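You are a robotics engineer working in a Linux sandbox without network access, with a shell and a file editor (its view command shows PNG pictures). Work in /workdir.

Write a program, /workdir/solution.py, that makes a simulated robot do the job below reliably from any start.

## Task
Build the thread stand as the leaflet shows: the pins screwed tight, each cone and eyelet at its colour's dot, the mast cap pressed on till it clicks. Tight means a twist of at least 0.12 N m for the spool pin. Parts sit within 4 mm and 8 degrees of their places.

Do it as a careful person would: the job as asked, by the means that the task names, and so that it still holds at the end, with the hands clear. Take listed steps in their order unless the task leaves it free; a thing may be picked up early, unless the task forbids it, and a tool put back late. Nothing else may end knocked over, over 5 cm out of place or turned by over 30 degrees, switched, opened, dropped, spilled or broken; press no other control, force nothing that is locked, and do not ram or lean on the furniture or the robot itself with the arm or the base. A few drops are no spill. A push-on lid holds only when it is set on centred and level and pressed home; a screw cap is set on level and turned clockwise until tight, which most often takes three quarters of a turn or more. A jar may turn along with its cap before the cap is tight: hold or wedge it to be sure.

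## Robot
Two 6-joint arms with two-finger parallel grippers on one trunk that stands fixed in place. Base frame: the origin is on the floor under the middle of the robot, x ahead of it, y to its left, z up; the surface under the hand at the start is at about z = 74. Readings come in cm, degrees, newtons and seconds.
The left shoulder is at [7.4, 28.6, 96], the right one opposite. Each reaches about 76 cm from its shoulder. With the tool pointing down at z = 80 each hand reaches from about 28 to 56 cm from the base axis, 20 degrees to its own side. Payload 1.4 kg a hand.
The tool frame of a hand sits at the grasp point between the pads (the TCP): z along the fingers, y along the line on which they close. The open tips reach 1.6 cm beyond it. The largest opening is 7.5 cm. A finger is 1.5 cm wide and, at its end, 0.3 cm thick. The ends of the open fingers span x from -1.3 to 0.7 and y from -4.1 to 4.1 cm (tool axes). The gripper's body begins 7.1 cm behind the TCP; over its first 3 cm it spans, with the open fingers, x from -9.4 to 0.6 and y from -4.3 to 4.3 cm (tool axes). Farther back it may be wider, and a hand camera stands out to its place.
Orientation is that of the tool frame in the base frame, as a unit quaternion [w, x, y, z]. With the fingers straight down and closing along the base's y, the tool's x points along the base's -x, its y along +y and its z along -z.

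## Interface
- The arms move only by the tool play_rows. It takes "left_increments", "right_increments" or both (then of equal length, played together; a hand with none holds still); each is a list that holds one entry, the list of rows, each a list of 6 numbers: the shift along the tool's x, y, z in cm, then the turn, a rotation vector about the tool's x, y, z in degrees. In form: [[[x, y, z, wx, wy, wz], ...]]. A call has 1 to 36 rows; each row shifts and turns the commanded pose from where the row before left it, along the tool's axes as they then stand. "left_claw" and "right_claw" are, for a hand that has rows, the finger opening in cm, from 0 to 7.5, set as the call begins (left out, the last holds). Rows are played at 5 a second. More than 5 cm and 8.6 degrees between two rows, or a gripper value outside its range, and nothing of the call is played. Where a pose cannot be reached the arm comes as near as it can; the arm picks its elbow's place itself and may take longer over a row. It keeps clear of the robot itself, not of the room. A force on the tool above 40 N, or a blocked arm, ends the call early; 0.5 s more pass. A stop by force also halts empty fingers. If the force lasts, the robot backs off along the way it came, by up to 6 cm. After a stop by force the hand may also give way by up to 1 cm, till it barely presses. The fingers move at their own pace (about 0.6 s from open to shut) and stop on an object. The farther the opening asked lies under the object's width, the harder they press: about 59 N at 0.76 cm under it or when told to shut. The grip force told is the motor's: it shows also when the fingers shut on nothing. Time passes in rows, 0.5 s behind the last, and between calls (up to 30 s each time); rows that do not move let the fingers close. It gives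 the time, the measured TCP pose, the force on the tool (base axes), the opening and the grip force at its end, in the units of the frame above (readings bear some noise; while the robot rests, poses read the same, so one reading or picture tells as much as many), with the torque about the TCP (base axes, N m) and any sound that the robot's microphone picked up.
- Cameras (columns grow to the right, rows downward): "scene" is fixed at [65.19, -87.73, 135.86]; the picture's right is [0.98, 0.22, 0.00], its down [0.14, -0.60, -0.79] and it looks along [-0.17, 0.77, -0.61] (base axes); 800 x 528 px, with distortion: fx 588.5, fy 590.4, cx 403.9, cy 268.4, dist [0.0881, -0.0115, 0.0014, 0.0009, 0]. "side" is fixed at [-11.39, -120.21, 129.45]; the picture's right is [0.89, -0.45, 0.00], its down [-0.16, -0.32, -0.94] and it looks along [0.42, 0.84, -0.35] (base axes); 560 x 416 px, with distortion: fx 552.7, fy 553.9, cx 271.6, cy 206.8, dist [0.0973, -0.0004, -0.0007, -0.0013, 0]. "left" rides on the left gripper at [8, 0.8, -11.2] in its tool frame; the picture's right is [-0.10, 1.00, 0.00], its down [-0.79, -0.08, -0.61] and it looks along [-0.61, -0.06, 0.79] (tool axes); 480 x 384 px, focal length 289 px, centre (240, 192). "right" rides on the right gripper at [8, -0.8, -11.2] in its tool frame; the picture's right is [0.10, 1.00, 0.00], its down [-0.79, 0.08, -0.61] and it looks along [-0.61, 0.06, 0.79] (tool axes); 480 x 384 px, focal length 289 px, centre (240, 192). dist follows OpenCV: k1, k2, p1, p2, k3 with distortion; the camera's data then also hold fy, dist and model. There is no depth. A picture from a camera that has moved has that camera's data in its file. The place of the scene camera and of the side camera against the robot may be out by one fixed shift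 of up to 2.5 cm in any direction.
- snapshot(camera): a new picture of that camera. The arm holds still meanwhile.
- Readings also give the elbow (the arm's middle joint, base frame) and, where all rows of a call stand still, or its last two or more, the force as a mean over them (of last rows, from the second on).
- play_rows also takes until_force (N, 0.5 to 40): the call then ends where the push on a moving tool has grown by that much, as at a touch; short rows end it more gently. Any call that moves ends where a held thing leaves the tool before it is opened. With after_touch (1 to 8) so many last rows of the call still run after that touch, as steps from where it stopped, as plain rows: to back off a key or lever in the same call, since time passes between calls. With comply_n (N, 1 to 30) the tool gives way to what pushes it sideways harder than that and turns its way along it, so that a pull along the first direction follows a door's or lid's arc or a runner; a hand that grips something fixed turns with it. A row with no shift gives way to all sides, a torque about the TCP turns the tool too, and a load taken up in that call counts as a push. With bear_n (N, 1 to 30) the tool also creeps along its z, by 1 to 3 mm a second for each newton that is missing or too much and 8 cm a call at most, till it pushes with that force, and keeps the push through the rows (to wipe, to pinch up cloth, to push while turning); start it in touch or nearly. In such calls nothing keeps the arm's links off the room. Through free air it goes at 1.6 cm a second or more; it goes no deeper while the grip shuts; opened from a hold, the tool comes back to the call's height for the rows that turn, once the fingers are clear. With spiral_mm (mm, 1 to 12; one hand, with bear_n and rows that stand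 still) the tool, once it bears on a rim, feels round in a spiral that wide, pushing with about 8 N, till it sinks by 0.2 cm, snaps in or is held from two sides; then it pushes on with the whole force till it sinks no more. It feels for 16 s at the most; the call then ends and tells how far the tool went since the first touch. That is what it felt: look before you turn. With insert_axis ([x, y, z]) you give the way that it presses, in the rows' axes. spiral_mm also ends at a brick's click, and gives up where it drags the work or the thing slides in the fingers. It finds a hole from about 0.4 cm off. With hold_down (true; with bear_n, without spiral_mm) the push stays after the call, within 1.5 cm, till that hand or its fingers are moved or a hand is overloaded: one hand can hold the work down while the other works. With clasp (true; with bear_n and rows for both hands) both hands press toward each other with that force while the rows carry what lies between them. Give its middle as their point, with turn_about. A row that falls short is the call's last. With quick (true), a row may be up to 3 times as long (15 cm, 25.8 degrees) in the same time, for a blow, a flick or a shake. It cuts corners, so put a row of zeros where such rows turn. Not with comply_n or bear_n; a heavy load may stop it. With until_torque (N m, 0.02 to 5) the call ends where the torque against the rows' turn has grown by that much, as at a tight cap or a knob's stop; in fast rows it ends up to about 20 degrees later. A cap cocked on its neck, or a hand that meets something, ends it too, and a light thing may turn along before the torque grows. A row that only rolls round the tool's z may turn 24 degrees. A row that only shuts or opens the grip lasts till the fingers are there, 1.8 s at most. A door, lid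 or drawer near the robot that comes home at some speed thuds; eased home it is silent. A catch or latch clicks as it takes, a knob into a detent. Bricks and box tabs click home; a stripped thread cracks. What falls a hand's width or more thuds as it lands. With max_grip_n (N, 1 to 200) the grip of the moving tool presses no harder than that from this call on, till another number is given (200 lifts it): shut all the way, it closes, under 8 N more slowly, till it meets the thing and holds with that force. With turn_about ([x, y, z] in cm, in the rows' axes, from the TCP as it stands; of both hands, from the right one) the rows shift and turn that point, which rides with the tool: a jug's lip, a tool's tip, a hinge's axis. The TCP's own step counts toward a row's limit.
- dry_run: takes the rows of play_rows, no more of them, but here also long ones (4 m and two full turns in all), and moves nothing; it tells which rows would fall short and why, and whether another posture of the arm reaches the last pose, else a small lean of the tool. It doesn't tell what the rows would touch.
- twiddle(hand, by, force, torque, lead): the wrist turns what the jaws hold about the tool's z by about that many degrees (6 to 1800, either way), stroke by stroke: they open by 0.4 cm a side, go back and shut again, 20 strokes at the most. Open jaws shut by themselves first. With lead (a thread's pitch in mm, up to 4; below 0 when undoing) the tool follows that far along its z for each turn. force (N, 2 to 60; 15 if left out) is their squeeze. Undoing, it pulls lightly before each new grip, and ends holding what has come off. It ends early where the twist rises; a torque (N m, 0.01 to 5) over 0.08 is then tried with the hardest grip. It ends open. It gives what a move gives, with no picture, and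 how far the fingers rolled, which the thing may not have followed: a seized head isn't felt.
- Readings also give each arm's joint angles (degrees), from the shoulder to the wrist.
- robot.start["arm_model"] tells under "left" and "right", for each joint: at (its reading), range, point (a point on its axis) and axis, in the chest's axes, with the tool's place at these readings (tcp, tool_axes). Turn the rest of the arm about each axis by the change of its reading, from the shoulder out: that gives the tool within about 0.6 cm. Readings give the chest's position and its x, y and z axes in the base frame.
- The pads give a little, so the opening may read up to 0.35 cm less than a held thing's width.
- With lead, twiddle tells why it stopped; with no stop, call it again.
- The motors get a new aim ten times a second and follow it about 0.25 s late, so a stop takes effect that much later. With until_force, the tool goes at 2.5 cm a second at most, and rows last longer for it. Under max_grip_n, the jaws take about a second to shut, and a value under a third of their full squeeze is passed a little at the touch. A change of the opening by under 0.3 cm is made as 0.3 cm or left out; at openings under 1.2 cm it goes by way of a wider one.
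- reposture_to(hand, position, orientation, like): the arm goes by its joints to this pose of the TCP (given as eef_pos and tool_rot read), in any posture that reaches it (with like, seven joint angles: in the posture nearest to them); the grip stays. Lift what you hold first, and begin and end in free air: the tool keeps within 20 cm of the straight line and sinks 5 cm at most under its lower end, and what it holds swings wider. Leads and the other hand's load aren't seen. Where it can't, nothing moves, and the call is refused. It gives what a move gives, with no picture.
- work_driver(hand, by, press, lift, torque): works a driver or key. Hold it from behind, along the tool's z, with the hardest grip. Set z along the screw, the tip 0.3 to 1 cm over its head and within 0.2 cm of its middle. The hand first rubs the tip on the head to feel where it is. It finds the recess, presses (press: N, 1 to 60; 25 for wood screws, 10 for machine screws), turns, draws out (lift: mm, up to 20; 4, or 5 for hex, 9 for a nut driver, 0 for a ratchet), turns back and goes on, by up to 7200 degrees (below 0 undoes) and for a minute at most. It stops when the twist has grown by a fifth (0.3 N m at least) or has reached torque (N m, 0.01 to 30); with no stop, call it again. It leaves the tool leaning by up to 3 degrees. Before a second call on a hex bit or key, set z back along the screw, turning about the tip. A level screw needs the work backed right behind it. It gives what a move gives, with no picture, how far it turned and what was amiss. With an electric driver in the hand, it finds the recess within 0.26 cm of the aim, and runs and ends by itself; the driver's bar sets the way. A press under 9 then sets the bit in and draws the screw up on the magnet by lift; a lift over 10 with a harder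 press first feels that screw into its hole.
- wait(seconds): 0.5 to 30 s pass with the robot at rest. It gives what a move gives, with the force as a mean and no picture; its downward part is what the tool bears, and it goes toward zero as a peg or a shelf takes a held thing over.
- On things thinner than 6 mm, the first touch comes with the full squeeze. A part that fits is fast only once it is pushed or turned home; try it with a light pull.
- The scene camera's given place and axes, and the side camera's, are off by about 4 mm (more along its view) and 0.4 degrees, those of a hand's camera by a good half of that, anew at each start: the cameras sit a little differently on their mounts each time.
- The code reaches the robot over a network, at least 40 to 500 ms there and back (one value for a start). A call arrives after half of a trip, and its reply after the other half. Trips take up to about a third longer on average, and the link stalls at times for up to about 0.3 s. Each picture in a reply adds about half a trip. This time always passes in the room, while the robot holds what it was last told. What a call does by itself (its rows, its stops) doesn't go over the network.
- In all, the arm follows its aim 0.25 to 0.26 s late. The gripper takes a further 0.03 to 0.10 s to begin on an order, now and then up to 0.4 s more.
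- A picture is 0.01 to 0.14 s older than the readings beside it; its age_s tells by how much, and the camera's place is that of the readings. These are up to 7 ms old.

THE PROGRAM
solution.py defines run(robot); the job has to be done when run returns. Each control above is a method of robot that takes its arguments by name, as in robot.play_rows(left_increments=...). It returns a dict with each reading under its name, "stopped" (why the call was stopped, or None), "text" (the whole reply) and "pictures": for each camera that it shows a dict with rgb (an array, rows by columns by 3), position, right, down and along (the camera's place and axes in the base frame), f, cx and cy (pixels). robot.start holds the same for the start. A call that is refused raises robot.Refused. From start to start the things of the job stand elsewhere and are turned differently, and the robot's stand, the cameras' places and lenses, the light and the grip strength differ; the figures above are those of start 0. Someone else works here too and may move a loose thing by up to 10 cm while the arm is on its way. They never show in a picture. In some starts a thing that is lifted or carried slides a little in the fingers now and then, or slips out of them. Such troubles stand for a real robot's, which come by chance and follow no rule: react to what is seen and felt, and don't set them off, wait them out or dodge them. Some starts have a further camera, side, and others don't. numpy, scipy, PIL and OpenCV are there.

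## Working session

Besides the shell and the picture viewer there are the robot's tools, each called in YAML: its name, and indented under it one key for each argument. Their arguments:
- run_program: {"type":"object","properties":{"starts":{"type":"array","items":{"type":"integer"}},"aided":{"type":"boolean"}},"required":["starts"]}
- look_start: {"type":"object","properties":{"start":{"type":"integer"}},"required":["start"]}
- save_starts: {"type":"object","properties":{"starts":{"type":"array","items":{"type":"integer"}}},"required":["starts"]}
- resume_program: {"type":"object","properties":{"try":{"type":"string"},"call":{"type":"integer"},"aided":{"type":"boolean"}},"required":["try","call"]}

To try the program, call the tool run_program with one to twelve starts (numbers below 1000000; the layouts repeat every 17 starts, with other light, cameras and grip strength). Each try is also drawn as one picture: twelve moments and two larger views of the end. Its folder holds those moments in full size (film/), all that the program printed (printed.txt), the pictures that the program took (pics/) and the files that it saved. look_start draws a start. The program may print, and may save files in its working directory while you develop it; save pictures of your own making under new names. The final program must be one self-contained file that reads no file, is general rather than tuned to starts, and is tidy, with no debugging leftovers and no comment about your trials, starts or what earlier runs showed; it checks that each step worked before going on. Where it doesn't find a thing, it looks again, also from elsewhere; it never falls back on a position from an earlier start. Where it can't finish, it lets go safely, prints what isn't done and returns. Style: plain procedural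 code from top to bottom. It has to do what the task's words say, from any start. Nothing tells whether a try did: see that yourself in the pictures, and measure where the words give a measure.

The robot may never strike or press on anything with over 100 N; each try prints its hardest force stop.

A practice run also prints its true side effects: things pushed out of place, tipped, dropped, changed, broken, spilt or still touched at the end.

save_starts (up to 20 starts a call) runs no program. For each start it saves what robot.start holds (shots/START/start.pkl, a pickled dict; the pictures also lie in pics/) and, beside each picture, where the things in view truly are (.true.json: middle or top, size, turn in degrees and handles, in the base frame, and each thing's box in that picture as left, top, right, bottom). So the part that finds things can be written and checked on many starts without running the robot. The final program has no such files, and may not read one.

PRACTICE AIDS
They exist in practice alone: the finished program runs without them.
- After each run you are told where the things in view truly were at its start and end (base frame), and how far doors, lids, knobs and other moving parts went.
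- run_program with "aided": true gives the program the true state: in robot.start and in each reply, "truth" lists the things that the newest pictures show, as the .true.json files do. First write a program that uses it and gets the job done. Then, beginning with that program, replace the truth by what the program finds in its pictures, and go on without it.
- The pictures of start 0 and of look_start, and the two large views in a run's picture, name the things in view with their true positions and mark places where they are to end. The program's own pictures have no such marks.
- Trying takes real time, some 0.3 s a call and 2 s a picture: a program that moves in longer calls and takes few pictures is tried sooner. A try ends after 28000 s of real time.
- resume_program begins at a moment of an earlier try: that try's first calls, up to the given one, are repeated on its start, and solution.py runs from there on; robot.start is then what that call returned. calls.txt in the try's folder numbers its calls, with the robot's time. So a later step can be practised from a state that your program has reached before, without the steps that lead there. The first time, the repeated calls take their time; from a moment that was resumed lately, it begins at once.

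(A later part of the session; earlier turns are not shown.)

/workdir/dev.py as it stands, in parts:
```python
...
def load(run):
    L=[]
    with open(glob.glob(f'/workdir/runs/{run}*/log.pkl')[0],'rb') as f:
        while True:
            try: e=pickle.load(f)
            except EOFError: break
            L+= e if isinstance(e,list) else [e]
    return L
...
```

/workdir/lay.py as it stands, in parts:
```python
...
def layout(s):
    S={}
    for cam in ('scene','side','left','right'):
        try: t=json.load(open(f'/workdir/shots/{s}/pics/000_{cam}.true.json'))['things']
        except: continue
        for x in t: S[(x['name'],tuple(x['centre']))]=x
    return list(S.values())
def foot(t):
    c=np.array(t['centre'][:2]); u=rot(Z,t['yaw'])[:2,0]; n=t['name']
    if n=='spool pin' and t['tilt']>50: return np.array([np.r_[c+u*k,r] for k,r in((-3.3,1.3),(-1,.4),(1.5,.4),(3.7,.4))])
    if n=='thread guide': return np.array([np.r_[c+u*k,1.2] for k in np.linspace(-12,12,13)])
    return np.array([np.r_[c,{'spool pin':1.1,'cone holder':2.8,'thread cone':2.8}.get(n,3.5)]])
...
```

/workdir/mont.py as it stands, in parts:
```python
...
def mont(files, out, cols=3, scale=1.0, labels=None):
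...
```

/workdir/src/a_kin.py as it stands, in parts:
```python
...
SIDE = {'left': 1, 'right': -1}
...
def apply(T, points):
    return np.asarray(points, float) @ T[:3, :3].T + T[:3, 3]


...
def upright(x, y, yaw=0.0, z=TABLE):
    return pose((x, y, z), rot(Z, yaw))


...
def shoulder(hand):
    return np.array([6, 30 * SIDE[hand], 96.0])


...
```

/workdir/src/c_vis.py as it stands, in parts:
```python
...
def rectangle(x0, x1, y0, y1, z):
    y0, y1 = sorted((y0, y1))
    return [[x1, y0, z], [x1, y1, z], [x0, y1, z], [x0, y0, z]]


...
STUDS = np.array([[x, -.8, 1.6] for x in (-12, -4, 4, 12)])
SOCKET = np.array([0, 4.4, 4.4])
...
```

```bash
cd /workdir && cat src/tlib.py src/t7.py src/t9.py src/t11.py src/t12.py; cat dev.py showlog.py f9.py; ls; ls runs
```

```text
def take(part,plan,force=200):
    h,g=plan['hand'],plan['grasp']; G=plan['turn']@g['pose']
    print(part['kind'],h,'cost',round(plan['cost'],1),'q',joints_for(h,part['pose']@G),joints_for(h,plan['place']@g['pose']))
    travel(h,part['pose']@G@pose(-BACK*Z),claw=g['across']+2)
    v=look(h,part['kind']+' pre'); W,m=locate([v],SHAPES[part['kind']],part['pose'],[.5,.5,.05,0,0,3*(len(SPINS[part['kind']])<3)],search=6)
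    print(' seen',untwist(inv(part['pose'])@W),round(m,2)); part['pose']=W
    straight(h,W@G,step=1); settle(h,W@G,.1); part['held']=inv(here(h))@W@plan['turn']; grip(h,0,max_grip_n=force); print(' ',F(h))
    straight(h,shifted(told(h),lift_of(part)*Z),step=1); print(' ',F(h))
def inhand(h,part):
    v=look(h,part['kind']+' held'); T=true_tool(h,v['q']); C=inv(v['eye'])@T
    x,m,_=fit([(v,SHAPES[part['kind']],lambda x:C@twist(x)@part['held'])],[.2,.1,.2,.5,2,.5],search=4)
    print(' held',x,round(m,2)); part['held']=twist(x)@part['held']; return v
def put(part,plan,rise,levels,target,**kw):
    h=plan['hand']; P=plan['place']
    travel(h,shifted(P,rise*Z)@inv(part['held']),part); settle(h,shifted(P,rise*Z)@inv(part['held'])); v=inhand(h,part)
    W=target['pose']; shape=SHAPES[target['kind']]+posed(SHAPES[part['kind']],inv(W)@here(h)@part['held'],False)
    W2,m=locate([v],shape,W,[.2,.2,.15,.4,.4,.5],search=4); print(' target',untwist(inv(W)@W2),round(m,2))
    P=shifted(P,(W2@inv(W)@P)[:3,3]-P[:3,3])
    T=P@inv(part['held']); settle(h,shifted(T,rise*Z))
    for z in levels:
        straight(h,shifted(T,z*Z),step=.4,**kw); print('  ',z,(here(h)@part['held'])[:3,3]-P[:3,3],F(h).split(']',1)[1],sound())
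    look(h,'down'); straight(h,T); grip(h,plan['grasp']['across']+1.2); part['pose']=P
    straight(h,told(h)@pose(-BACK*Z),step=1); look(h,'after')
def run(robot):
    load_state(robot,'/workdir/runs/008_start15/s.pkl')
    h='left'; S=state['S'].copy(); S[:2]=[46.66,12.0]
    state['told']={k:read_pose(k) for k in SIDE}
    at=lambda th,z: tool((S[0],S[1],z),th)@pose((-.05,0,0))
    hd=lambda: round(wrap(heading(here(h)[:,0])+180),1)
    lo,hi=-120,80; z=77.42
    arc=lambda a,b,z0,z1,s=7.5:[joints_for(h,at(a+(b-a)*k/n,z0+(z1-z0)*k/n)) for n in [int(abs(b-a)/s)+1] for k in range(1,n+1)]
    still=lambda:[inverse(h,state['told'][h])]
    th=45
    for k in range(6):
        grip(h,4); state['told'][h]=read_pose(h); play(h,arc(th,hi,z,z,16),quick=True); a=here(h)[:3,3]; settle(h,at(hi,z))
        print('   back',a,F(h),tr('spool pin',S))
        r=play(h,still()+arc(hi,lo,z,z-.05),claw=0,until_torque=.15); z-=.05; th=lo
        print('turn',F(h),hd(),tr('spool pin',S))
        if r['stopped']: break
    look(h,'tw'); print(min(things('spool pin'),key=lambda t:norm(np.array(t['centre'][:2])-S[:2]))); save_state('s')
    play(h,still()*3); print('still',F(h),hd())
    th=hd()
    for k in range(14):
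        if th-4<-140: break
        play(h,arc(th,th-4,z,z)+[joints_for(h,at(th-4,z))]*2); th-=4; print(round(th),hd(),F(h),tr('spool pin',S),tr('thread stand base',S))
def run(robot):
    load_state(robot,'/workdir/runs/006_start15/cal.pkl'); state['told']={k:read_pose(k) for k in SIDE}
    state['parts']=parts_from_truth(state['truth0']); add_rack(); state['parts'].append(dict(kind='cap',pose=upright(29.9,-21.5)))
    b=nearest('base',(0,0)); b['pose']=state['base']
    plan=plan_move(b,[(upright(43.5,-2.5,-65),0)],2,['right']); h='right'
    take(b,plan); look(h,'lifted'); play(h,[inverse(h,state['told'][h])]*4); print(F(h),tr('thread stand base',np.zeros(2)))
    T=plan['place']@inv(b['held']); straight(h,shifted(T,2.5*Z),step=1); look(h,'moved'); print(F(h),tr('thread stand base',np.zeros(2)))
    straight(h,T,step=.5); print(F(h)); grip(h,4.5); straight(h,told(h)@pose(-BACK*Z)); b['pose']=plan['place']
    travel(h,aim(h,b['pose'][:3,3],32,20,15),claw=0); v=look(h,'base'); B,m=locate([v],BASE,b['pose'],[1,1,.05,0,0,2],search=15)
    print(B[:2,3],heading(B[:,0]),m,tr('thread stand base',np.zeros(2))); b['pose']=B; state['base']=B
    p=nearest('tube',(0,0)); M=B@pose((0,4.4,1.6)); plan=plan_move(p,[(M,0)],4,['right'])
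    take(p,plan); put(p,plan,4,[1.8,0,-.3],b,until_force=6); print(tr('mast tube',M[:3,3]))
    E=nearest('extension',(0,0)); plan=plan_move(E,[(shifted(M,10.1*Z),0)],3.6,['right'])
    take(E,plan); put(E,plan,3.6,[1.4,0,-.3],p,until_force=6); print(tr('mast extension',M[:3,3]))
    p=nearest('guide',(0,0)); plan=plan_move(p,[(shifted(M,20.5*Z),0)],3.4,['right'])
    take(p,plan); put(p,plan,3.4,[1.6,1,.5,0,-.4],E,until_force=6); t=tr('thread guide',M[:3,3]); print(t)
    p=nearest('cap',(0,0)); plan=plan_move(p,[(shifted(M,21.9*Z),0)],2,['right'])
    take(p,plan); put(p,plan,2,[.9,.5,.2,0,-.3,-.6,-1,-1.5,-2,-2.5],E); print(tr('thread stand base',M[:3,3]),tr('mast extension',M[:3,3]),tr('thread guide',M[:3,3]))
    save_state('s'); print([t for t in state['truth'] if 'cap' in t['name']])
def run(robot):
    load_state(robot,'/workdir/runs/016_start15/s.pkl'); state['told']={k:read_pose(k) for k in SIDE}
    b=nearest('base',(0,0)); h='right'
    for goal,gs in ((upright(52.5,3,-88),GRASPS['base'][14:]),(upright(47,1,-125),GRASPS['base'][14:])):
        plan=plan_move(b,[(shifted(goal,0*Z),0)],2,[h],gs) or plan_move(b,[(b['pose'],0)],2,[h],gs)
        g=plan['grasp']; G=g['pose']; T=b['pose']@G
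        travel(h,T@pose(-BACK*Z),claw=g['across']+2); straight(h,T,step=1); settle(h,T,.1); grip(h,0,max_grip_n=200); print(F(h))
        A=b['pose']; d=untwist(inv(A)@goal)
        for k in range(0,5):
            W=shifted(A@twist(d*k/4),2.2*Z); straight(h,W@G,step=.6); print(k,untwist(inv(W)@here(h)@inv(G)),F(h).split(']',1)[1],tr('thread stand base',np.zeros(2)))
        straight(h,goal@G,step=.5)
        state['told'][h]=read_pose(h); grip(h,g['across']+2); straight(h,told(h)@pose(-BACK*Z)); b['pose']=goal
        t=tr('thread stand base',np.zeros(2)); print(t); b['pose']=upright(*t[0][:2],t[1])
def run(robot):
    load_state(robot,'/workdir/runs/013_start15/s.pkl'); state['told']={k:read_pose(k) for k in SIDE}
    if not any(p['kind']=='cap' for p in state['parts']): state['parts'].append(dict(kind='cap',pose=upright(29.9,-21.5)))
    B=state['base']; M=B@pose((0,4.4,1.6)); E=nearest('extension',(0,0)); h='right'; print(E['pose'][:3,3],M[:3,3],tr('mast extension',M[:3,3]))
    p=nearest('guide',(0,0)); gs=[grasp(1.4,a,t,1,2.8,abs(t-40)/40) for a in (90,270) for t in (35,40,45)]
    plan=plan_move(p,[(shifted(M,20.5*Z),0)],3,[h],gs)
    take(p,plan); look(h,'lifted'); put(p,plan,3,[1.6,1,.5,0,-.3],E); print(tr('thread guide',M[:3,3]))
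    save_state('s1')
    p=nearest('cap',(0,0)); plan=plan_move(p,[(shifted(M,21.9*Z),0)],2,[h])
    take(p,plan); put(p,plan,2,[.9,.5,.2,0,-.3,-.6,-1,-1.5,-2,-2.5],E); print(tr('thread stand base',M[:3,3]),tr('mast extension',M[:3,3]),tr('thread guide',M[:3,3]))
    save_state('s'); print([t for t in state['truth'] if 'cap' in t['name']])
import sys,pickle,glob
for f in sorted(glob.glob('/workdir/src/[a-w]_*.py')): exec(compile(open(f).read(),f,'exec'))
np.set_printoptions(precision=2,suppress=True,linewidth=160)
from mont import mont
from scipy.spatial import cKDTree
def load(run):
    L=[]
    with open(glob.glob(f'/workdir/runs/{run}*/log.pkl')[0],'rb') as f:
        while True:
            try: e=pickle.load(f)
            except EOFError: break
            L+= e if isinstance(e,list) else [e]
    return L
def setup(e):
    state.update(reply=e['r'],mount=e['mount'],error={},foot={})
    for h in SIDE: set_error(h,e['error'][h])
def view_of(e,keep=False):
    if not keep: setup(e)
    return make_view(e['cam'],e['pic'],e['r'][e['cam']+'_width'])
def draw(view,items,s=3,crop=None,gamma=0.7,gap=4.):
    im=(255*(view['rgb'][:,:,::-1]/255.)**gamma).astype(np.uint8); im=cv2.resize(im,None,fx=s,fy=s,interpolation=cv2.INTER_CUBIC)
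    for k,(shape,C) in enumerate(items):
        P,uv,n,K=marks(view,shape,C,gap=gap)
        for u in uv: cv2.circle(im,tuple(np.round((u+.5)*s*16-8).astype(int)),int(5+3*s),[(255,0,255),(0,255,0),(255,255,0)][k%3],-1,cv2.LINE_AA,4)
    if crop: im=im[int(crop[1]*s):int(crop[3]*s),int(crop[0]*s):int(crop[2]*s)]
    return im
def around(view,C,p=(0,0,0),w=60,h=None):
    u=pixel(view,apply(C,p)); h=h or w; u=np.clip(u,[w,h],[480-w,384-h]); return (u[0]-w,u[1]-h,u[0]+w,u[1]+h)
def shapefit(fn,g0,views,reaches=(4,3,2,1.5),gs=0.3,ps=(1,1,1,3,3,3)):
    """views: list of (view,C). returns params and refined C's"""
    g0=np.array(g0,float); ng=len(g0); x=np.r_[g0,np.zeros(6*len(views))]
    F=(lambda g,p:fn(g,p)) if fn.__code__.co_argcount==2 else (lambda g,p:fn(g))
    for reach in reaches:
        E=[]
        for j,(pic,C) in enumerate(views):
            P,uv,n,K=marks(pic,F(x[:ng],pic),C@twist(x[ng+6*j:][:6]),gap=2.)
            d,st=find_edges(pic,uv,n,reach); ok=st>0.03; E.append(((uv+d[:,None]*n)[ok],n[ok],np.minimum(st[ok]/.12,1),K[ok]))
        def one(g,d,j):
            pic,C=views[j]; p=dict(pic); p['mask']=np.zeros_like(pic['mask'])
            P,uv,n,K=marks(p,F(g,p),C@twist(d),gap=.7); e,ne,w,Ke=E[j]
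            i=cKDTree(np.c_[uv,K*100]).query(np.c_[e,Ke*100])[1]; m=n[i]*np.sign((n[i]*ne).sum(1))[:,None]
            return ((e-uv[i])*m).sum(1)
        for it in range(3):
            H=np.diag(1/np.r_[np.ones(ng)*gs,np.tile(ps,len(views))]**2); b=-H@(x-np.r_[g0,np.zeros(6*len(views))]); rs=[]
            for j in range(len(views)):
                idx=np.r_[np.arange(ng),ng+6*j+np.arange(6)]; y=x[idx]; r=one(y[:ng],y[ng:],j); J=[]
                for k in range(len(y)):
                    h=.02 if k<ng+3 else .1; y2=y.copy(); y2[k]+=h; J.append(np.clip((one(y2[:ng],y2[ng:],j)-r)/h,-60,60))
                J=np.array(J).T; w=E[j][2]/(1+(r/(reach/4))**2)
                H[np.ix_(idx,idx)]+=J.T@(J*w[:,None]); b[idx]-=J.T@(w*r); rs.append(np.median(abs(r)))
            x=x+np.linalg.solve(H,b)
    print('g',x[:ng],'med res',np.array(rs))
    return x[:ng],[C@twist(x[ng+6*j:][:6]) for j,(p,C) in enumerate(views)]
def survey_of(run):
    L=load(run); st=pickle.load(open(glob.glob(f'/workdir/runs/{run}*/cal.pkl')[0],'rb')); state.update(st); state['reply']=L[-1]['r']
    return [view_of(e,True) for e in L if e['tag'] in('survey','cal')],L
def truth_parts(truth):
    P=[]
    for t in truth:
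        n=t['name'].split()[-1]; x,y,z=t['centre']
        P.append(dict(kind=n,pose=pose((x,y,z),rot(Z,t['yaw'])@rot(Y,t['tilt']))@pose((0,.4*(n=='guide'),-t['size'][2]/2))))
    return P
from dev import *
def show(run,idx=None,cols=3,scale=1.3,out='/workdir/v/a.png',crop=None):
    L=load(run); idx=range(len(L)) if idx is None else [i for i in idx if i<len(L)]
    ims=[(255*(L[i]['pic']['rgb'][:,:,::-1]/255.)**.8).astype(np.uint8) for i in idx]
    if crop: ims=[i[crop[1]:crop[3],crop[0]:crop[2]] if i.shape[1]==480 else cv2.resize(i,(crop[2]-crop[0],crop[3]-crop[1])) for i in ims]
    mont(ims,out,cols,scale,[f"{i} {L[i]['tag']}" for i in idx])
if __name__=='__main__':
    a=sys.argv
    show(a[1],eval(a[2]) if len(a)>2 else None,int(a[3]) if len(a)>3 else 3,float(a[4]) if len(a)>4 else 1.3,crop=eval(a[5]) if len(a)>5 else None)
from dev import *
import time
_c=candidates
def candidates(*a):
    global last; last=_c(*a); return last
import dev; dev.candidates=candidates
for s in sys.argv[1:]:
    V,L=survey_of(f'02?_start{s}'); P=truth_parts(state['truth0']); t0=time.time()
    a,b=[[p for p in P if p['kind']==k][0]['pose'] for k in('tube','extension')]; P.append(dict(kind='full_rack',pose=upright(*(a[:2,3]+b[:2,3])/2,heading(a[:,0]))))
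    F=find_parts(V,dict(kind='base',pose=state['base'])); out=[]
    for c in F[1:]:
        d=min([norm(c['pose'][:3,3]-t['pose'][:3,3]) for t in P if t['kind']==c['kind']]+[0 if c['kind']=='cap' else 99]); out.append(f"{c['kind'][:2]}{c['score']*100:.0f}"+(f"({d:.1f})" if d>.5 else ''))
    print(s,len(F),*out,'next',[int(100*c['score']) for c in last if apart(c,F).min()>.35][:3],f'{time.time()-t0:.0f}s')
__pycache__
dev.py
f1.py
f10.py
f2.py
f3.py
f4.py
f5.py
f6.py
f7.py
f8.py
f9.py
lay.py
mk.sh
mont.py
old
pics
runs
shots
showlog.py
solution.py
src
start0
v
002_start0
003_start0
004_start0
004_start16
004_start4
004_start7
005_start0
006_start0
006_start15
007_start15
008_start15
009_start15
010_start15
011_start15
012_start15
013_start15
014_start15
015_start15
016_start15
017_start15
018_start15
019_start15
020_start15
021_start17
021_start18
021_start19
021_start20
021_start21
021_start22
021_start23
021_start24
021_start25
```

View /workdir/start0/pics/000_scene.png

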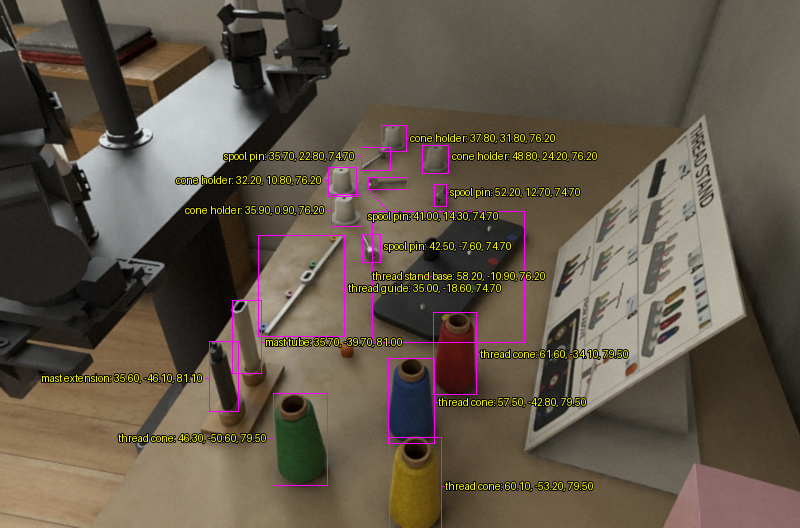

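```bash
cd /workdir && cat lay.py; ls shots v; python3 -c "
import json
d=json.load(open('shots/0/pics/000_scene.true.json')) if __import__('os').path.exists('shots/0/pics/000_scene.true.json') else None
print(d if d is None else d[:3] if isinstance(d,list) else str(d)[:1500])"; ls shots/0 shots/0/pics
```

```text
from dev import *
import json
def layout(s):
    S={}
    for cam in ('scene','side','left','right'):
        try: t=json.load(open(f'/workdir/shots/{s}/pics/000_{cam}.true.json'))['things']
        except: continue
        for x in t: S[(x['name'],tuple(x['centre']))]=x
    return list(S.values())
def foot(t):
    c=np.array(t['centre'][:2]); u=rot(Z,t['yaw'])[:2,0]; n=t['name']
    if n=='spool pin' and t['tilt']>50: return np.array([np.r_[c+u*k,r] for k,r in((-3.3,1.3),(-1,.4),(1.5,.4),(3.7,.4))])
    if n=='thread guide': return np.array([np.r_[c+u*k,1.2] for k in np.linspace(-12,12,13)])
    return np.array([np.r_[c,{'spool pin':1.1,'cone holder':2.8,'thread cone':2.8}.get(n,3.5)]])
if __name__=='__main__':
  import itertools
  ims=[]
  for s in range(17):
    T=layout(s); b=[t for t in T if 'base' in t['name']][0]; O=[t for t in T if t is not b]
    Fp=[foot(t) for t in O]; res={}
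    for x,y,dy in itertools.product(np.arange(38,68,1.),np.arange(-16,12.,1.5),range(-60,61,10)):
        yaw=(90 if b['yaw']>0 else -90)+dy; B=upright(x,y,yaw); S=apply(B,STUDS)[:,:2]; l=norm(S-[6,30]); r=norm(S-[6,-30]); m=norm(apply(B,SOCKET)[:2]-[6,-30])
        d=np.minimum(l,r).max(),l.max(),r.max(),m
        cost=max(d[0]-48,0)/4+max(d[1]-60,0)/4+max(d[2]-58,0)/3+max(d[3]-50,0)/4+abs(dy)/200+.001*(60-x)
        R=B[:2,:2]; hit=tuple(t['name'][-6:] for t,f in zip(O,Fp) if (norm(np.maximum(abs((f[:,:2]-[x,y])@R)-[14.4,4.13],0))-2-f[:,2]).min()<1.5)
        k=len(hit)
        if k not in res or cost<res[k][0]: res[k]=(round(cost,1),x,y,yaw,np.round(d).astype(int).tolist(),hit)
    print(s,b['centre'][:2],b['yaw'],' | '.join(str(res[k]).replace('np.float64','') for k in (0,1) if k in res))
    im=np.full((420,240,3),255,np.uint8); px=lambda p:(int((p[0]-15)*3.4),int((58-p[1])*3.4))
    for t,f in zip(O,Fp):
        for p in f: cv2.circle(im,px(p),max(1,int(p[2]*3.4)),{'s':(0,0,200),'c':(150,150,150),'m':(0,0,0)}.get(t['name'][0],(0,150,0)),-1)
    for B,c in((upright(*b['centre'][:2],b['yaw']),(0,0,0)),(upright(*res[0][1:4]),(255,0,0))):
        cv2.polylines(im,[np.array([px(p) for p in apply(B,rectangle(-16.4,16.4,-6.1,6.1,0))])],True,c); cv2.circle(im,px(apply(B,SOCKET)),3,c)
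    cv2.rectangle(im,(0,0),(239,419),(0,0,0)); ims.append(im)
  mont(ims,'v/a.png',6)
shots:
0
1
10
11
12
13
14
15
16
2
3
4
5
6
7
8
9

v:
a.png
b.png
c1.pkl
dd.pkl
l.png
m1.png
m2.png
{'time_s': 0.0, 'things': [{'name': 'thread stand base', 'centre': [58.2, -10.9, 76.2], 'size': [33.0, 12.4, 4.4], 'yaw': 71.0, 'tilt': 0, 'foot_top_z': [74.0, 78.4], 'box': [372, 211, 524, 342]}, {'name': 'cone holder', 'centre': [37.8, 31.8, 76.2], 'size': [5.4, 5.4, 4.4], 'yaw': -94.0, 'tilt': 0, 'foot_top_z': [74.0, 78.4], 'box': [381, 125, 406, 151]}, {'name': 'thread cone', 'centre': [60.1, -53.2, 79.5], 'size': [5.5, 5.5, 11.0], 'yaw': 54.0, 'tilt': 0, 'foot_top_z': [74.0, 85.0], 'box': [389, 437, 441, 532]}, {'name': 'cone holder', 'centre': [32.2, 10.8, 76.2], 'size': [5.4, 5.4, 4.4], 'yaw': -100.0, 'tilt': 0, 'foot_top_z': [74.0, 78.4], 'box': [328, 167, 356, 196]}, {'name': 'thread cone', 'centre': [46.3, -50.6, 79.5], 'size': [5.5, 5.5, 11.0], 'yaw': 136.0, 'tilt': 0, 'foot_top_z': [74.0, 85.0], 'box': [273, 393, 327, 485]}, {'name': 'cone holder', 'centre': [48.8, 24.2, 76.2], 'size': [5.4, 5.4, 4.4], 'yaw': 138.0, 'tilt': 0, 'foot_top_z': [74.0, 78.4], 'box': [422, 145, 448, 173]}, {'name': 'thread cone', 'centre': [61.6, -34.1, 79.5], 'size': [5.5, 5.5, 11.0], 'yaw': -16.0, 'tilt': 0, 'foot_top_z': [74.0, 85.0], 'box': [433, 312, 476, 394]}, {'name': 'cone holder', 'centre': [35.9, 0.9, 76.2], 'size': [5.4, 5.4, 4.4], 'yaw': -5.0, 'tilt': 0, 'foot_top_z': [74.0, 78.4], 'box': [331, 194, 361, 226]}, {'name': 'thread cone', 'centre': [57.5, -42.8, 79.5], 'size': [5.5, 5.5, 11.0], 'yaw': -113.0, 'tilt': 0, 'foot_top_z': [74.0, 85.0], 'box': [388, 358, 434, 443]}, 
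shots/0:
pics
start.pkl

shots/0/pics:
000_left.json
000_left.png
000_left.true.json
000_right.json
000_right.png
000_right.true.json
000_scene.json
000_scene.png
000_scene.true.json
000_side.json
000_side.png
000_side.true.json
```

```bash
cd /workdir && cat > lay2.py <<'E'
from lay import *
ims=[]
for s in range(17):
    T=layout(s); b=[t for t in T if 'base' in t['name']][0]; O=[t for t in T if t is not b]
    im=np.full((440,250,3),255,np.uint8); px=lambda p:(int((p[0]-12)*3.4),int((62-p[1])*3.4))
    for h in SIDE:
        for r in(50,60,70): cv2.circle(im,px(shoulder(h)),int(r*3.4),(255,220,200) if h=='left' else (200,255,200))
    for t in O:
        for p in foot(t): cv2.circle(im,px(p),max(1,int(p[2]*3.4)),{'s':(0,0,200),'c':(150,150,150),'m':(0,0,0)}.get(t['name'][0],(0,150,0)),-1)
    B=upright(*b['centre'][:2],b['yaw'])
    cv2.polylines(im,[np.array([px(p) for p in apply(B,rectangle(-16.4,16.4,-6.1,6.1,0))])],True,(0,0,0)); cv2.circle(im,px(apply(B,SOCKET)),4,(0,0,0))
    for p in apply(B,STUDS): cv2.circle(im,px(p),2,(0,0,255))
    cv2.rectangle(im,(0,0),(249,439),(0,0,0)); ims.append(im)
mont(ims,'v/a.png',6,1,[str(i) for i in range(17)])
E
python3 lay2.py
```

```text
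(no output)
```

View /workdir/v/a.png

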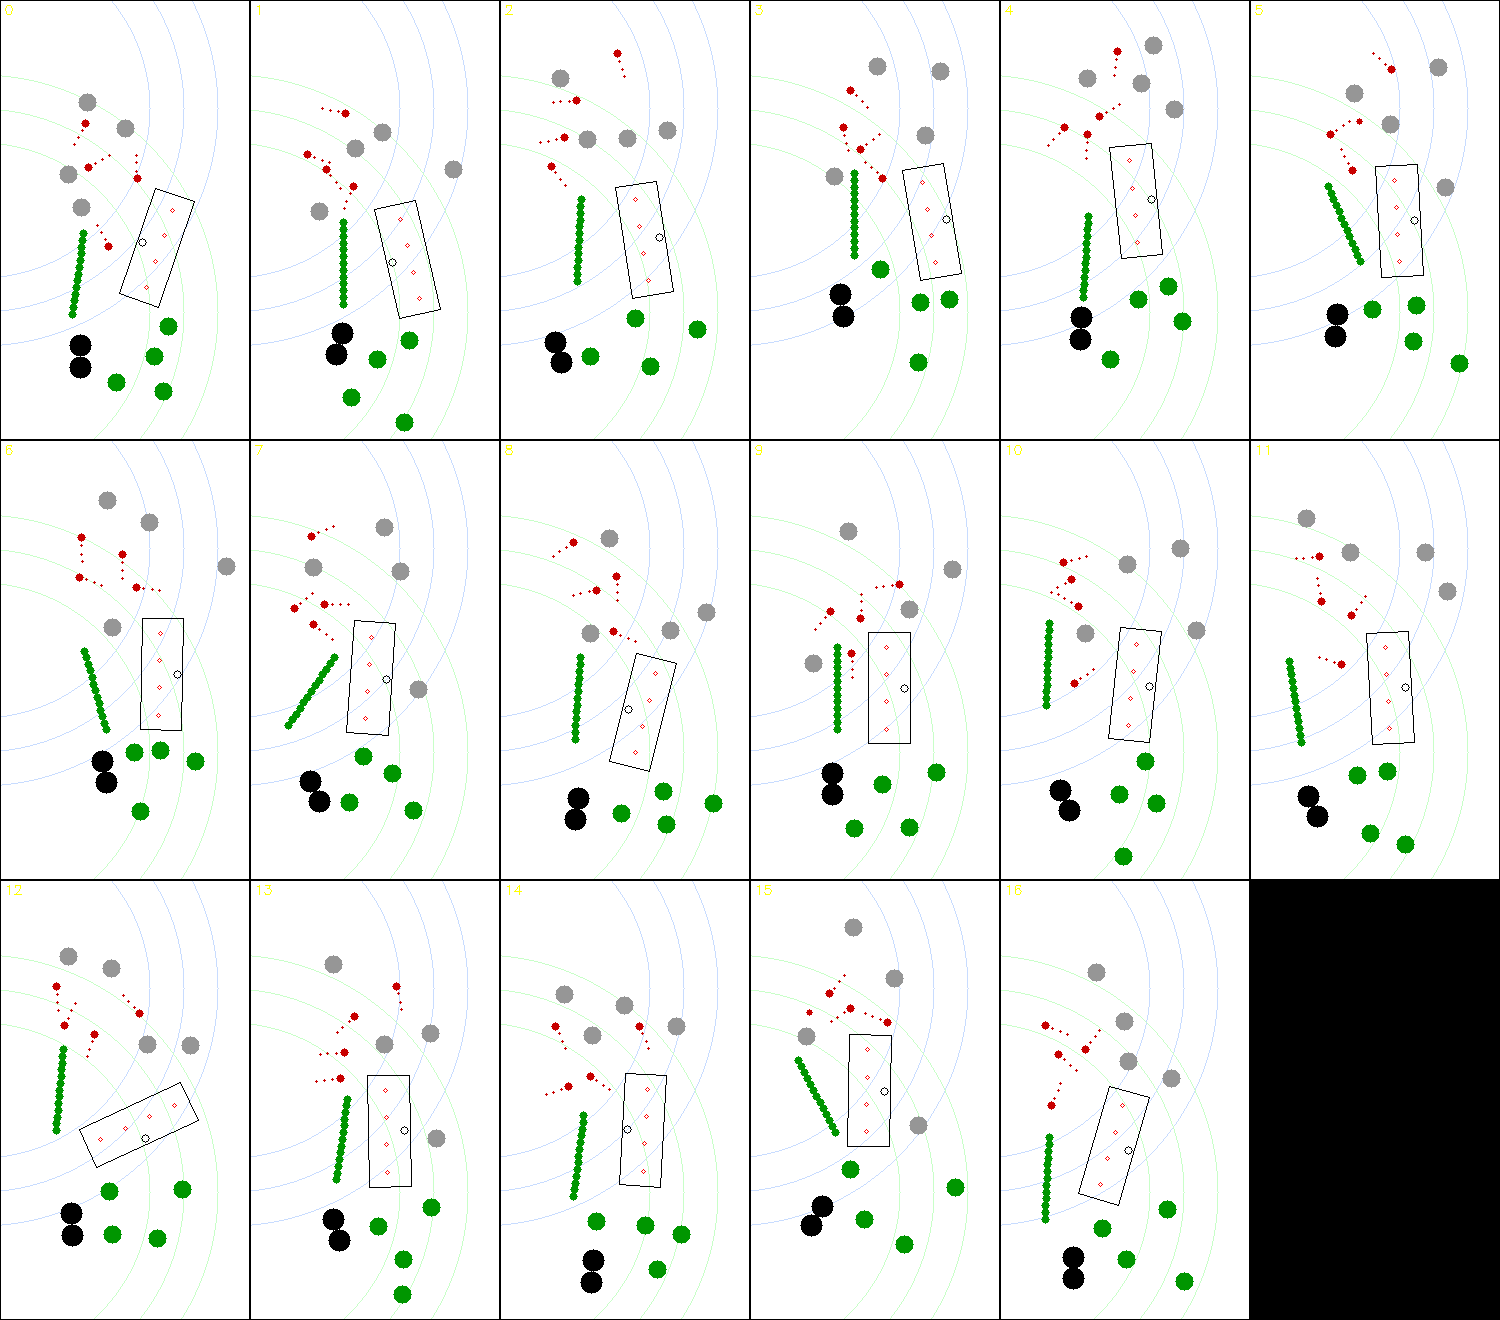

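```bash
cd /workdir && mkdir -p old/src2 && cp src/*.py old/src2/ && cat > src/a_kin.py <<'E'
import cv2
import numpy as np
from scipy.optimize import least_squares
from scipy.spatial import cKDTree
from scipy.spatial.transform import Rotation

# Lengths are in cm, angles in degrees, poses are 4 x 4 matrices in the robot's base frame.
X, Y, Z = np.eye(3)
SIDE = {'left': 1, 'right': -1}
TABLE = 74.0
state = {}                      # the robot, its last reply, its calibration and the parts' places


# ---------------------------------------------------------------- poses

inv = np.linalg.inv


def rot(axis, degrees):
    x, y, z = axis
    K = np.array([[0, -z, y], [z, 0, -x], [-y, x, 0]])
    angle = np.radians(degrees)[..., None, None]
    return np.eye(3) + np.sin(angle) * K + (1 - np.cos(angle)) * (K @ K)


def pose(p=(0, 0, 0), R=np.eye(3)):
    T = np.zeros(max(np.shape(p)[:-1], R.shape[:-2]) + (4, 4))
    T[..., :3, :3], T[..., :3, 3], T[..., 3, 3] = R, p, 1
    return T


def apply(T, points):
    return np.asarray(points, float) @ T[:3, :3].T + T[:3, 3]


def twist(x):
    return pose(x[:3], cv2.Rodrigues(np.radians(x[3:6]))[0])


def untwist(T):
    return np.r_[T[:3, 3], Rotation.from_matrix(T[:3, :3]).as_rotvec(degrees=True)]


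def shifted(T, shift):
    return pose(shift) @ T


def upright(x, y, yaw=0.0, z=TABLE):
    return pose((x, y, z), rot(Z, yaw))


def heading(v):
    return np.degrees(np.arctan2(v[..., 1], v[..., 0]))


def wrap(degrees):
    return (degrees + 180) % 360 - 180


def norm(v):
    return np.linalg.norm(v, axis=-1)


def tool(p, toward, tilt=0.0):
    """Fingers down, leaning by tilt toward the heading that the hand camera faces."""
    return pose(p, rot(Z, toward) @ rot(Y, 180 - tilt))


# ---------------------------------------------------------------- the arms

WRIST_TO_TCP = np.array([4.4, 0, 16.64])
# The readings' errors: six joint offsets, shift and lean of the arm's foot, sag and play of
# the wrist, and the camera's shift and turn on its mount.
ERROR_MEAN = np.r_[0, .5, 0, 0, 0, 0, 0, 0, -.1, 0, -1.3, .2, .15, .18, np.zeros(6)]
ERROR_SPREAD = np.r_[.6, .5, .5, 3, 2, 2, .25, .25, .2, .3, .5, .2, .15, .05, [.17] * 3, [.2] * 3]


def shoulder(hand):
    return np.array([6, 30 * SIDE[hand], 96.0])


def arm_points(hand, q):
    """The tool's pose, and the places of elbow, wrist pitch joint and wrist."""
    q = q.T
    R = rot(Z, q[0])
    elbow = shoulder(hand) + 2 * R[..., 0] + 26.4 * (R @ rot(Y, q[1]))[..., 2]
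    bend = elbow + R @ rot(Y, q[1] + q[2]) @ [-6, 0, 24.5]
    R = R @ rot(Y, q[1] + q[2] + q[3])
    wrist = bend + 7.39 * R[..., 2]
    R = R @ rot(X, q[4]) @ rot(Z, q[5])
    return pose(wrist + R @ WRIST_TO_TCP, R), elbow, bend, wrist


def forward(hand, q):
    return arm_points(hand, q)[0]


def inverse(hand, T):
    """Joint angles for a pose; the elbow is straight where the arm is too short."""
    w = T[..., :3, 3] - T[..., :3, :3] @ WRIST_TO_TCP - shoulder(hand)
    R = rot(Z, -heading(w)) @ T[..., :3, :3]
    pitch = np.arctan2(-R[..., 0, 2], -R[..., 2, 2]) + np.pi
    r, h = norm(w[..., :2]) - 2 - 7.39 * np.sin(pitch), w[..., 2] - 7.39 * np.cos(pitch)
    upper, fore = 26.4, np.hypot(6, 24.5)
    c = np.clip((r * r + h * h - upper ** 2 - fore ** 2) / (2 * upper * fore), -1, 1)
    q1 = np.arctan2(r, h) - np.arctan2(fore * np.sqrt(1 - c * c), upper + fore * c)
    q2 = np.arccos(c) + np.arctan2(6, 24.5)
    return np.degrees([np.radians(heading(w)), q1, q2, pitch - q1 - q2, -np.arcsin(np.clip(R[..., 1, 2], -1, 1)),
                       np.arctan2(R[..., 1, 0], R[..., 1, 1])]).T


def margin(q):
    """Degrees left to the nearest joint stop."""
    return np.minimum(q - [-120, -60, 20, -88, -88, -118], [120, 118, 172, 88, 88, 118] - q).min(-1)


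def joint_errors(q, e):
    pitch, lean = np.radians(q[..., 1:4].sum(-1)), np.radians(q[..., 4])
    on_pitch = np.sin(pitch) * (1.0 + 0.52 * np.cos(lean))
    on_lean = np.sin(lean) * np.cos(pitch) * 0.52
    errors = e[:6] + np.zeros_like(q)
    errors[..., 3] += e[11] * on_pitch + e[12] * np.tanh(on_pitch / .1)
    errors[..., 4] += e[13] * np.tanh(on_lean / .1)
    return errors


def arm_model(hand, e):
    """An arm with errors e. The readings are right about the TCP in the middle of the arm's range."""
    q = np.array([0, 25, 95, 60, 0, 0.0])
    lean = pose(shoulder(hand)) @ twist(np.r_[0, 0, 0, e[9:11], 0]) @ pose(-shoulder(hand))
    foot = shifted(lean, e[6:9] + (forward(hand, q) - lean @ forward(hand, q + e[:6]))[:3, 3])
    return dict(error=e, foot=foot, camera=state['mount'][hand] @ twist(e[14:]))


def true_tool(hand, q):
    arm = state['arm'][hand]
    return arm['foot'] @ forward(hand, q + joint_errors(q, arm['error']))


def true_camera(hand, q):
    return true_tool(hand, q) @ state['arm'][hand]['camera']


def joints_for(hand, T):
    """The joint readings at which the tool truly stands at T."""
    arm = state['arm'][hand]
    q = inverse(hand, inv(arm['foot']) @ T)
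    return q - joint_errors(q - arm['error'][:6], arm['error'])


def read_pose(hand):
    w, x, y, z = state['reply'][hand + '_tool_rot']
    return pose(state['reply'][hand + '_eef_pos'], Rotation.from_quat([x, y, z, w]).as_matrix())


def joints(hand):
    return inverse(hand, read_pose(hand))


def here(hand):
    return true_tool(hand, joints(hand))


def width(hand):
    return state['reply'][hand + '_width']


def bearing(hand, p):
    return heading(p[..., :2] - shoulder(hand)[:2])
E
sed -n 1,60p src/t6.py; cat runs/008_start15/printed.txt | cut -c1-200 | head -50; head -20 runs/021_start17/calls.txt; ls runs/021_start17
```

```text
def F(hand):
    r=state['reply']; return f"t={r['time']:.0f} p={here(hand)[:3,3]} F={r[hand+'_wrist_force']} M={r[hand+'_wrist_torque']} w={width(hand)} g={r[hand+'_grasp_force']}"
def tr(name,near):
    L=things(name); t=min(L,key=lambda t:norm(np.array(t['centre'][:2])-near[:2])); return t['centre'],t['yaw'],t['tilt']
def run(robot):
    load_state(robot,'/workdir/runs/006_start15/cal.pkl')
    h='left'; p=np.array([29.5,22.9,74])
    go(h,tool((33,25,93),0,0))
    b=bearing(h,p)+20
    go(h,aim(h,p+[0,0,1],24,b,0)); v=look(h,'pin')
    W,m=locate([v],PIN,upright(*p[:2]),[1,1,.05,0,0,0],search=10); print('pin',W[:3,3],m)
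    G=tool(W[:3,3]+[0,0,1.75],b)@pose((-.05,0,0))
    straight(h,shifted(G,[0,0,9]),claw=3.6); straight(h,shifted(G,[0,0,1.5])); settle(h,shifted(G,[0,0,1.5]))
    v=look(h,'pre'); W,m=locate([v],PIN,W,[.3,.3,.05,0,0,0]); print('pin',W[:3,3],m)
    G=tool(W[:3,3]+[0,0,1.75],b)@pose((-.05,0,0))
    straight(h,G,step=.5); settle(h,G); print(F(h))
    grip(h,0); print(F(h)); H=inv(here(h))@W
    straight(h,shifted(G,[0,0,9])); print(F(h))
    v=look(h,'held'); W2,m=locate([v],PIN,here(h)@H,[.2,.2,.1,3,3,0]); print('held',untwist(inv(here(h)@H)@W2),m)
    base=state['base']; S=apply(base,STUDS[0]); b=bearing(h,S)+30
    P=upright(*S[:2],b-heading(G[:,0])+180,S[2]+.82)
    T=P@inv(H); print(margin(joints_for(h,T)),joints_for(h,T),heading(T[:,0]))
    go(h,shifted(T,[0,0,7])); straight(h,shifted(T,[0,0,1.0])); settle(h,shifted(T,[0,0,1.0]))
    v=look(h,'over'); B,m=locate([v],BASE,base,[.3,.3,.1,.2,.2,.3]); print('base',untwist(inv(base)@B),m)
    state.update(H=H,T=T,S=S); save_state('s')
    for k in range(8):
        straight(h,shifted(T,[0,0,.3-.15*k]),step=.1); print(F(h))
    look(h,'on'); print(tr('spool pin',S),tr('thread stand base',S))
pin [29.42 22.91 74.  ] 0.7830882
pin [29.39 23.06 74.  ] 0.7492629
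t=68 p=[29.43 23.03 75.78] F=[2.1, 0.6, -1.1] M=[-0.01, -0.02, -0.01] w=3.6 g=0.0
t=70 p=[29.43 23.04 75.81] F=[-0.2, -0.4, 1.5] M=[0.01, 0.0, -0.02] w=2.07 g=54.2
t=71 p=[29.43 23.08 84.72] F=[-0.4, 0.8, -3.4] M=[-0.03, -0.03, -0.03] w=2.07 g=54.1
held [-0.01  0.01 -0.02 -0.05  0.44  0.  ] 0.85365856
30.206901419106188 [-21.14  57.61  64.13  57.79   1.47 -25.42] -173.92886307024557
base [-0.04 -0.08 -0.06 -0.03  0.06 -0.16] 0.57469743
t=79 p=[46.71 12.04 78.56] F=[1.9, -0.3, -0.6] M=[0.04, 0.03, 0.01] w=2.07 g=54.4
t=81 p=[46.75 11.98 78.32] F=[-8.9, 3.5, 1.2] M=[0.03, -0.04, -0.04] w=2.07 g=53.9
t=82 p=[46.75 12.06 78.29] F=[-4.6, 1.5, -0.5] M=[-0.01, 0.03, 0.05] w=2.05 g=54.0
t=83 p=[46.85 11.99 78.08] F=[-4.5, 2.3, -1.6] M=[-0.01, -0.03, -0.02] w=2.05 g=54.2
t=84 p=[46.85 12.01 78.06] F=[5.6, -2.4, 1.6] M=[0.02, 0.01, 0.03] w=2.05 g=53.3
t=85 p=[46.83 12.   78.02] F=[5.7, -2.2, 4.7] M=[0.19, 0.12, -0.02] w=2.05 g=54.0
t=87 p=[46.82 12.03 77.89] F=[-2.7, 0.8, 9.7] M=[0.14, -0.09, 0.03] w=2.05 g=53.7
t=88 p=[46.79 12.   77.81] F=[-3.2, 1.6, 14.0] M=[0.05, -0.16, 0.0] w=2.05 g=54.0
([46.7, 12.0, 80.2], -115.0, 0) ([47.2, 0.0, 76.2], -91.0, 0)
1 3.0 s play_rows
2 4.2 s play_rows
3 4.2 s snapshot
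4 4.3 s snapshot
5 5.6 s play_rows
6 5.6 s snapshot
7 6.8 s play_rows
8 6.9 s snapshot
9 8.1 s play_rows
10 8.2 s snapshot
11 10.2 s play_rows
12 10.2 s snapshot
13 11.4 s play_rows
14 11.5 s snapshot
15 12.7 s play_rows
16 12.8 s snapshot
17 14.6 s play_rows
18 14.6 s snapshot
19 16.3 s play_rows
20 17.4 s play_rows
cal.pkl
calls.txt
film
film.png
log.pkl
pics
printed.txt
solution.py
```

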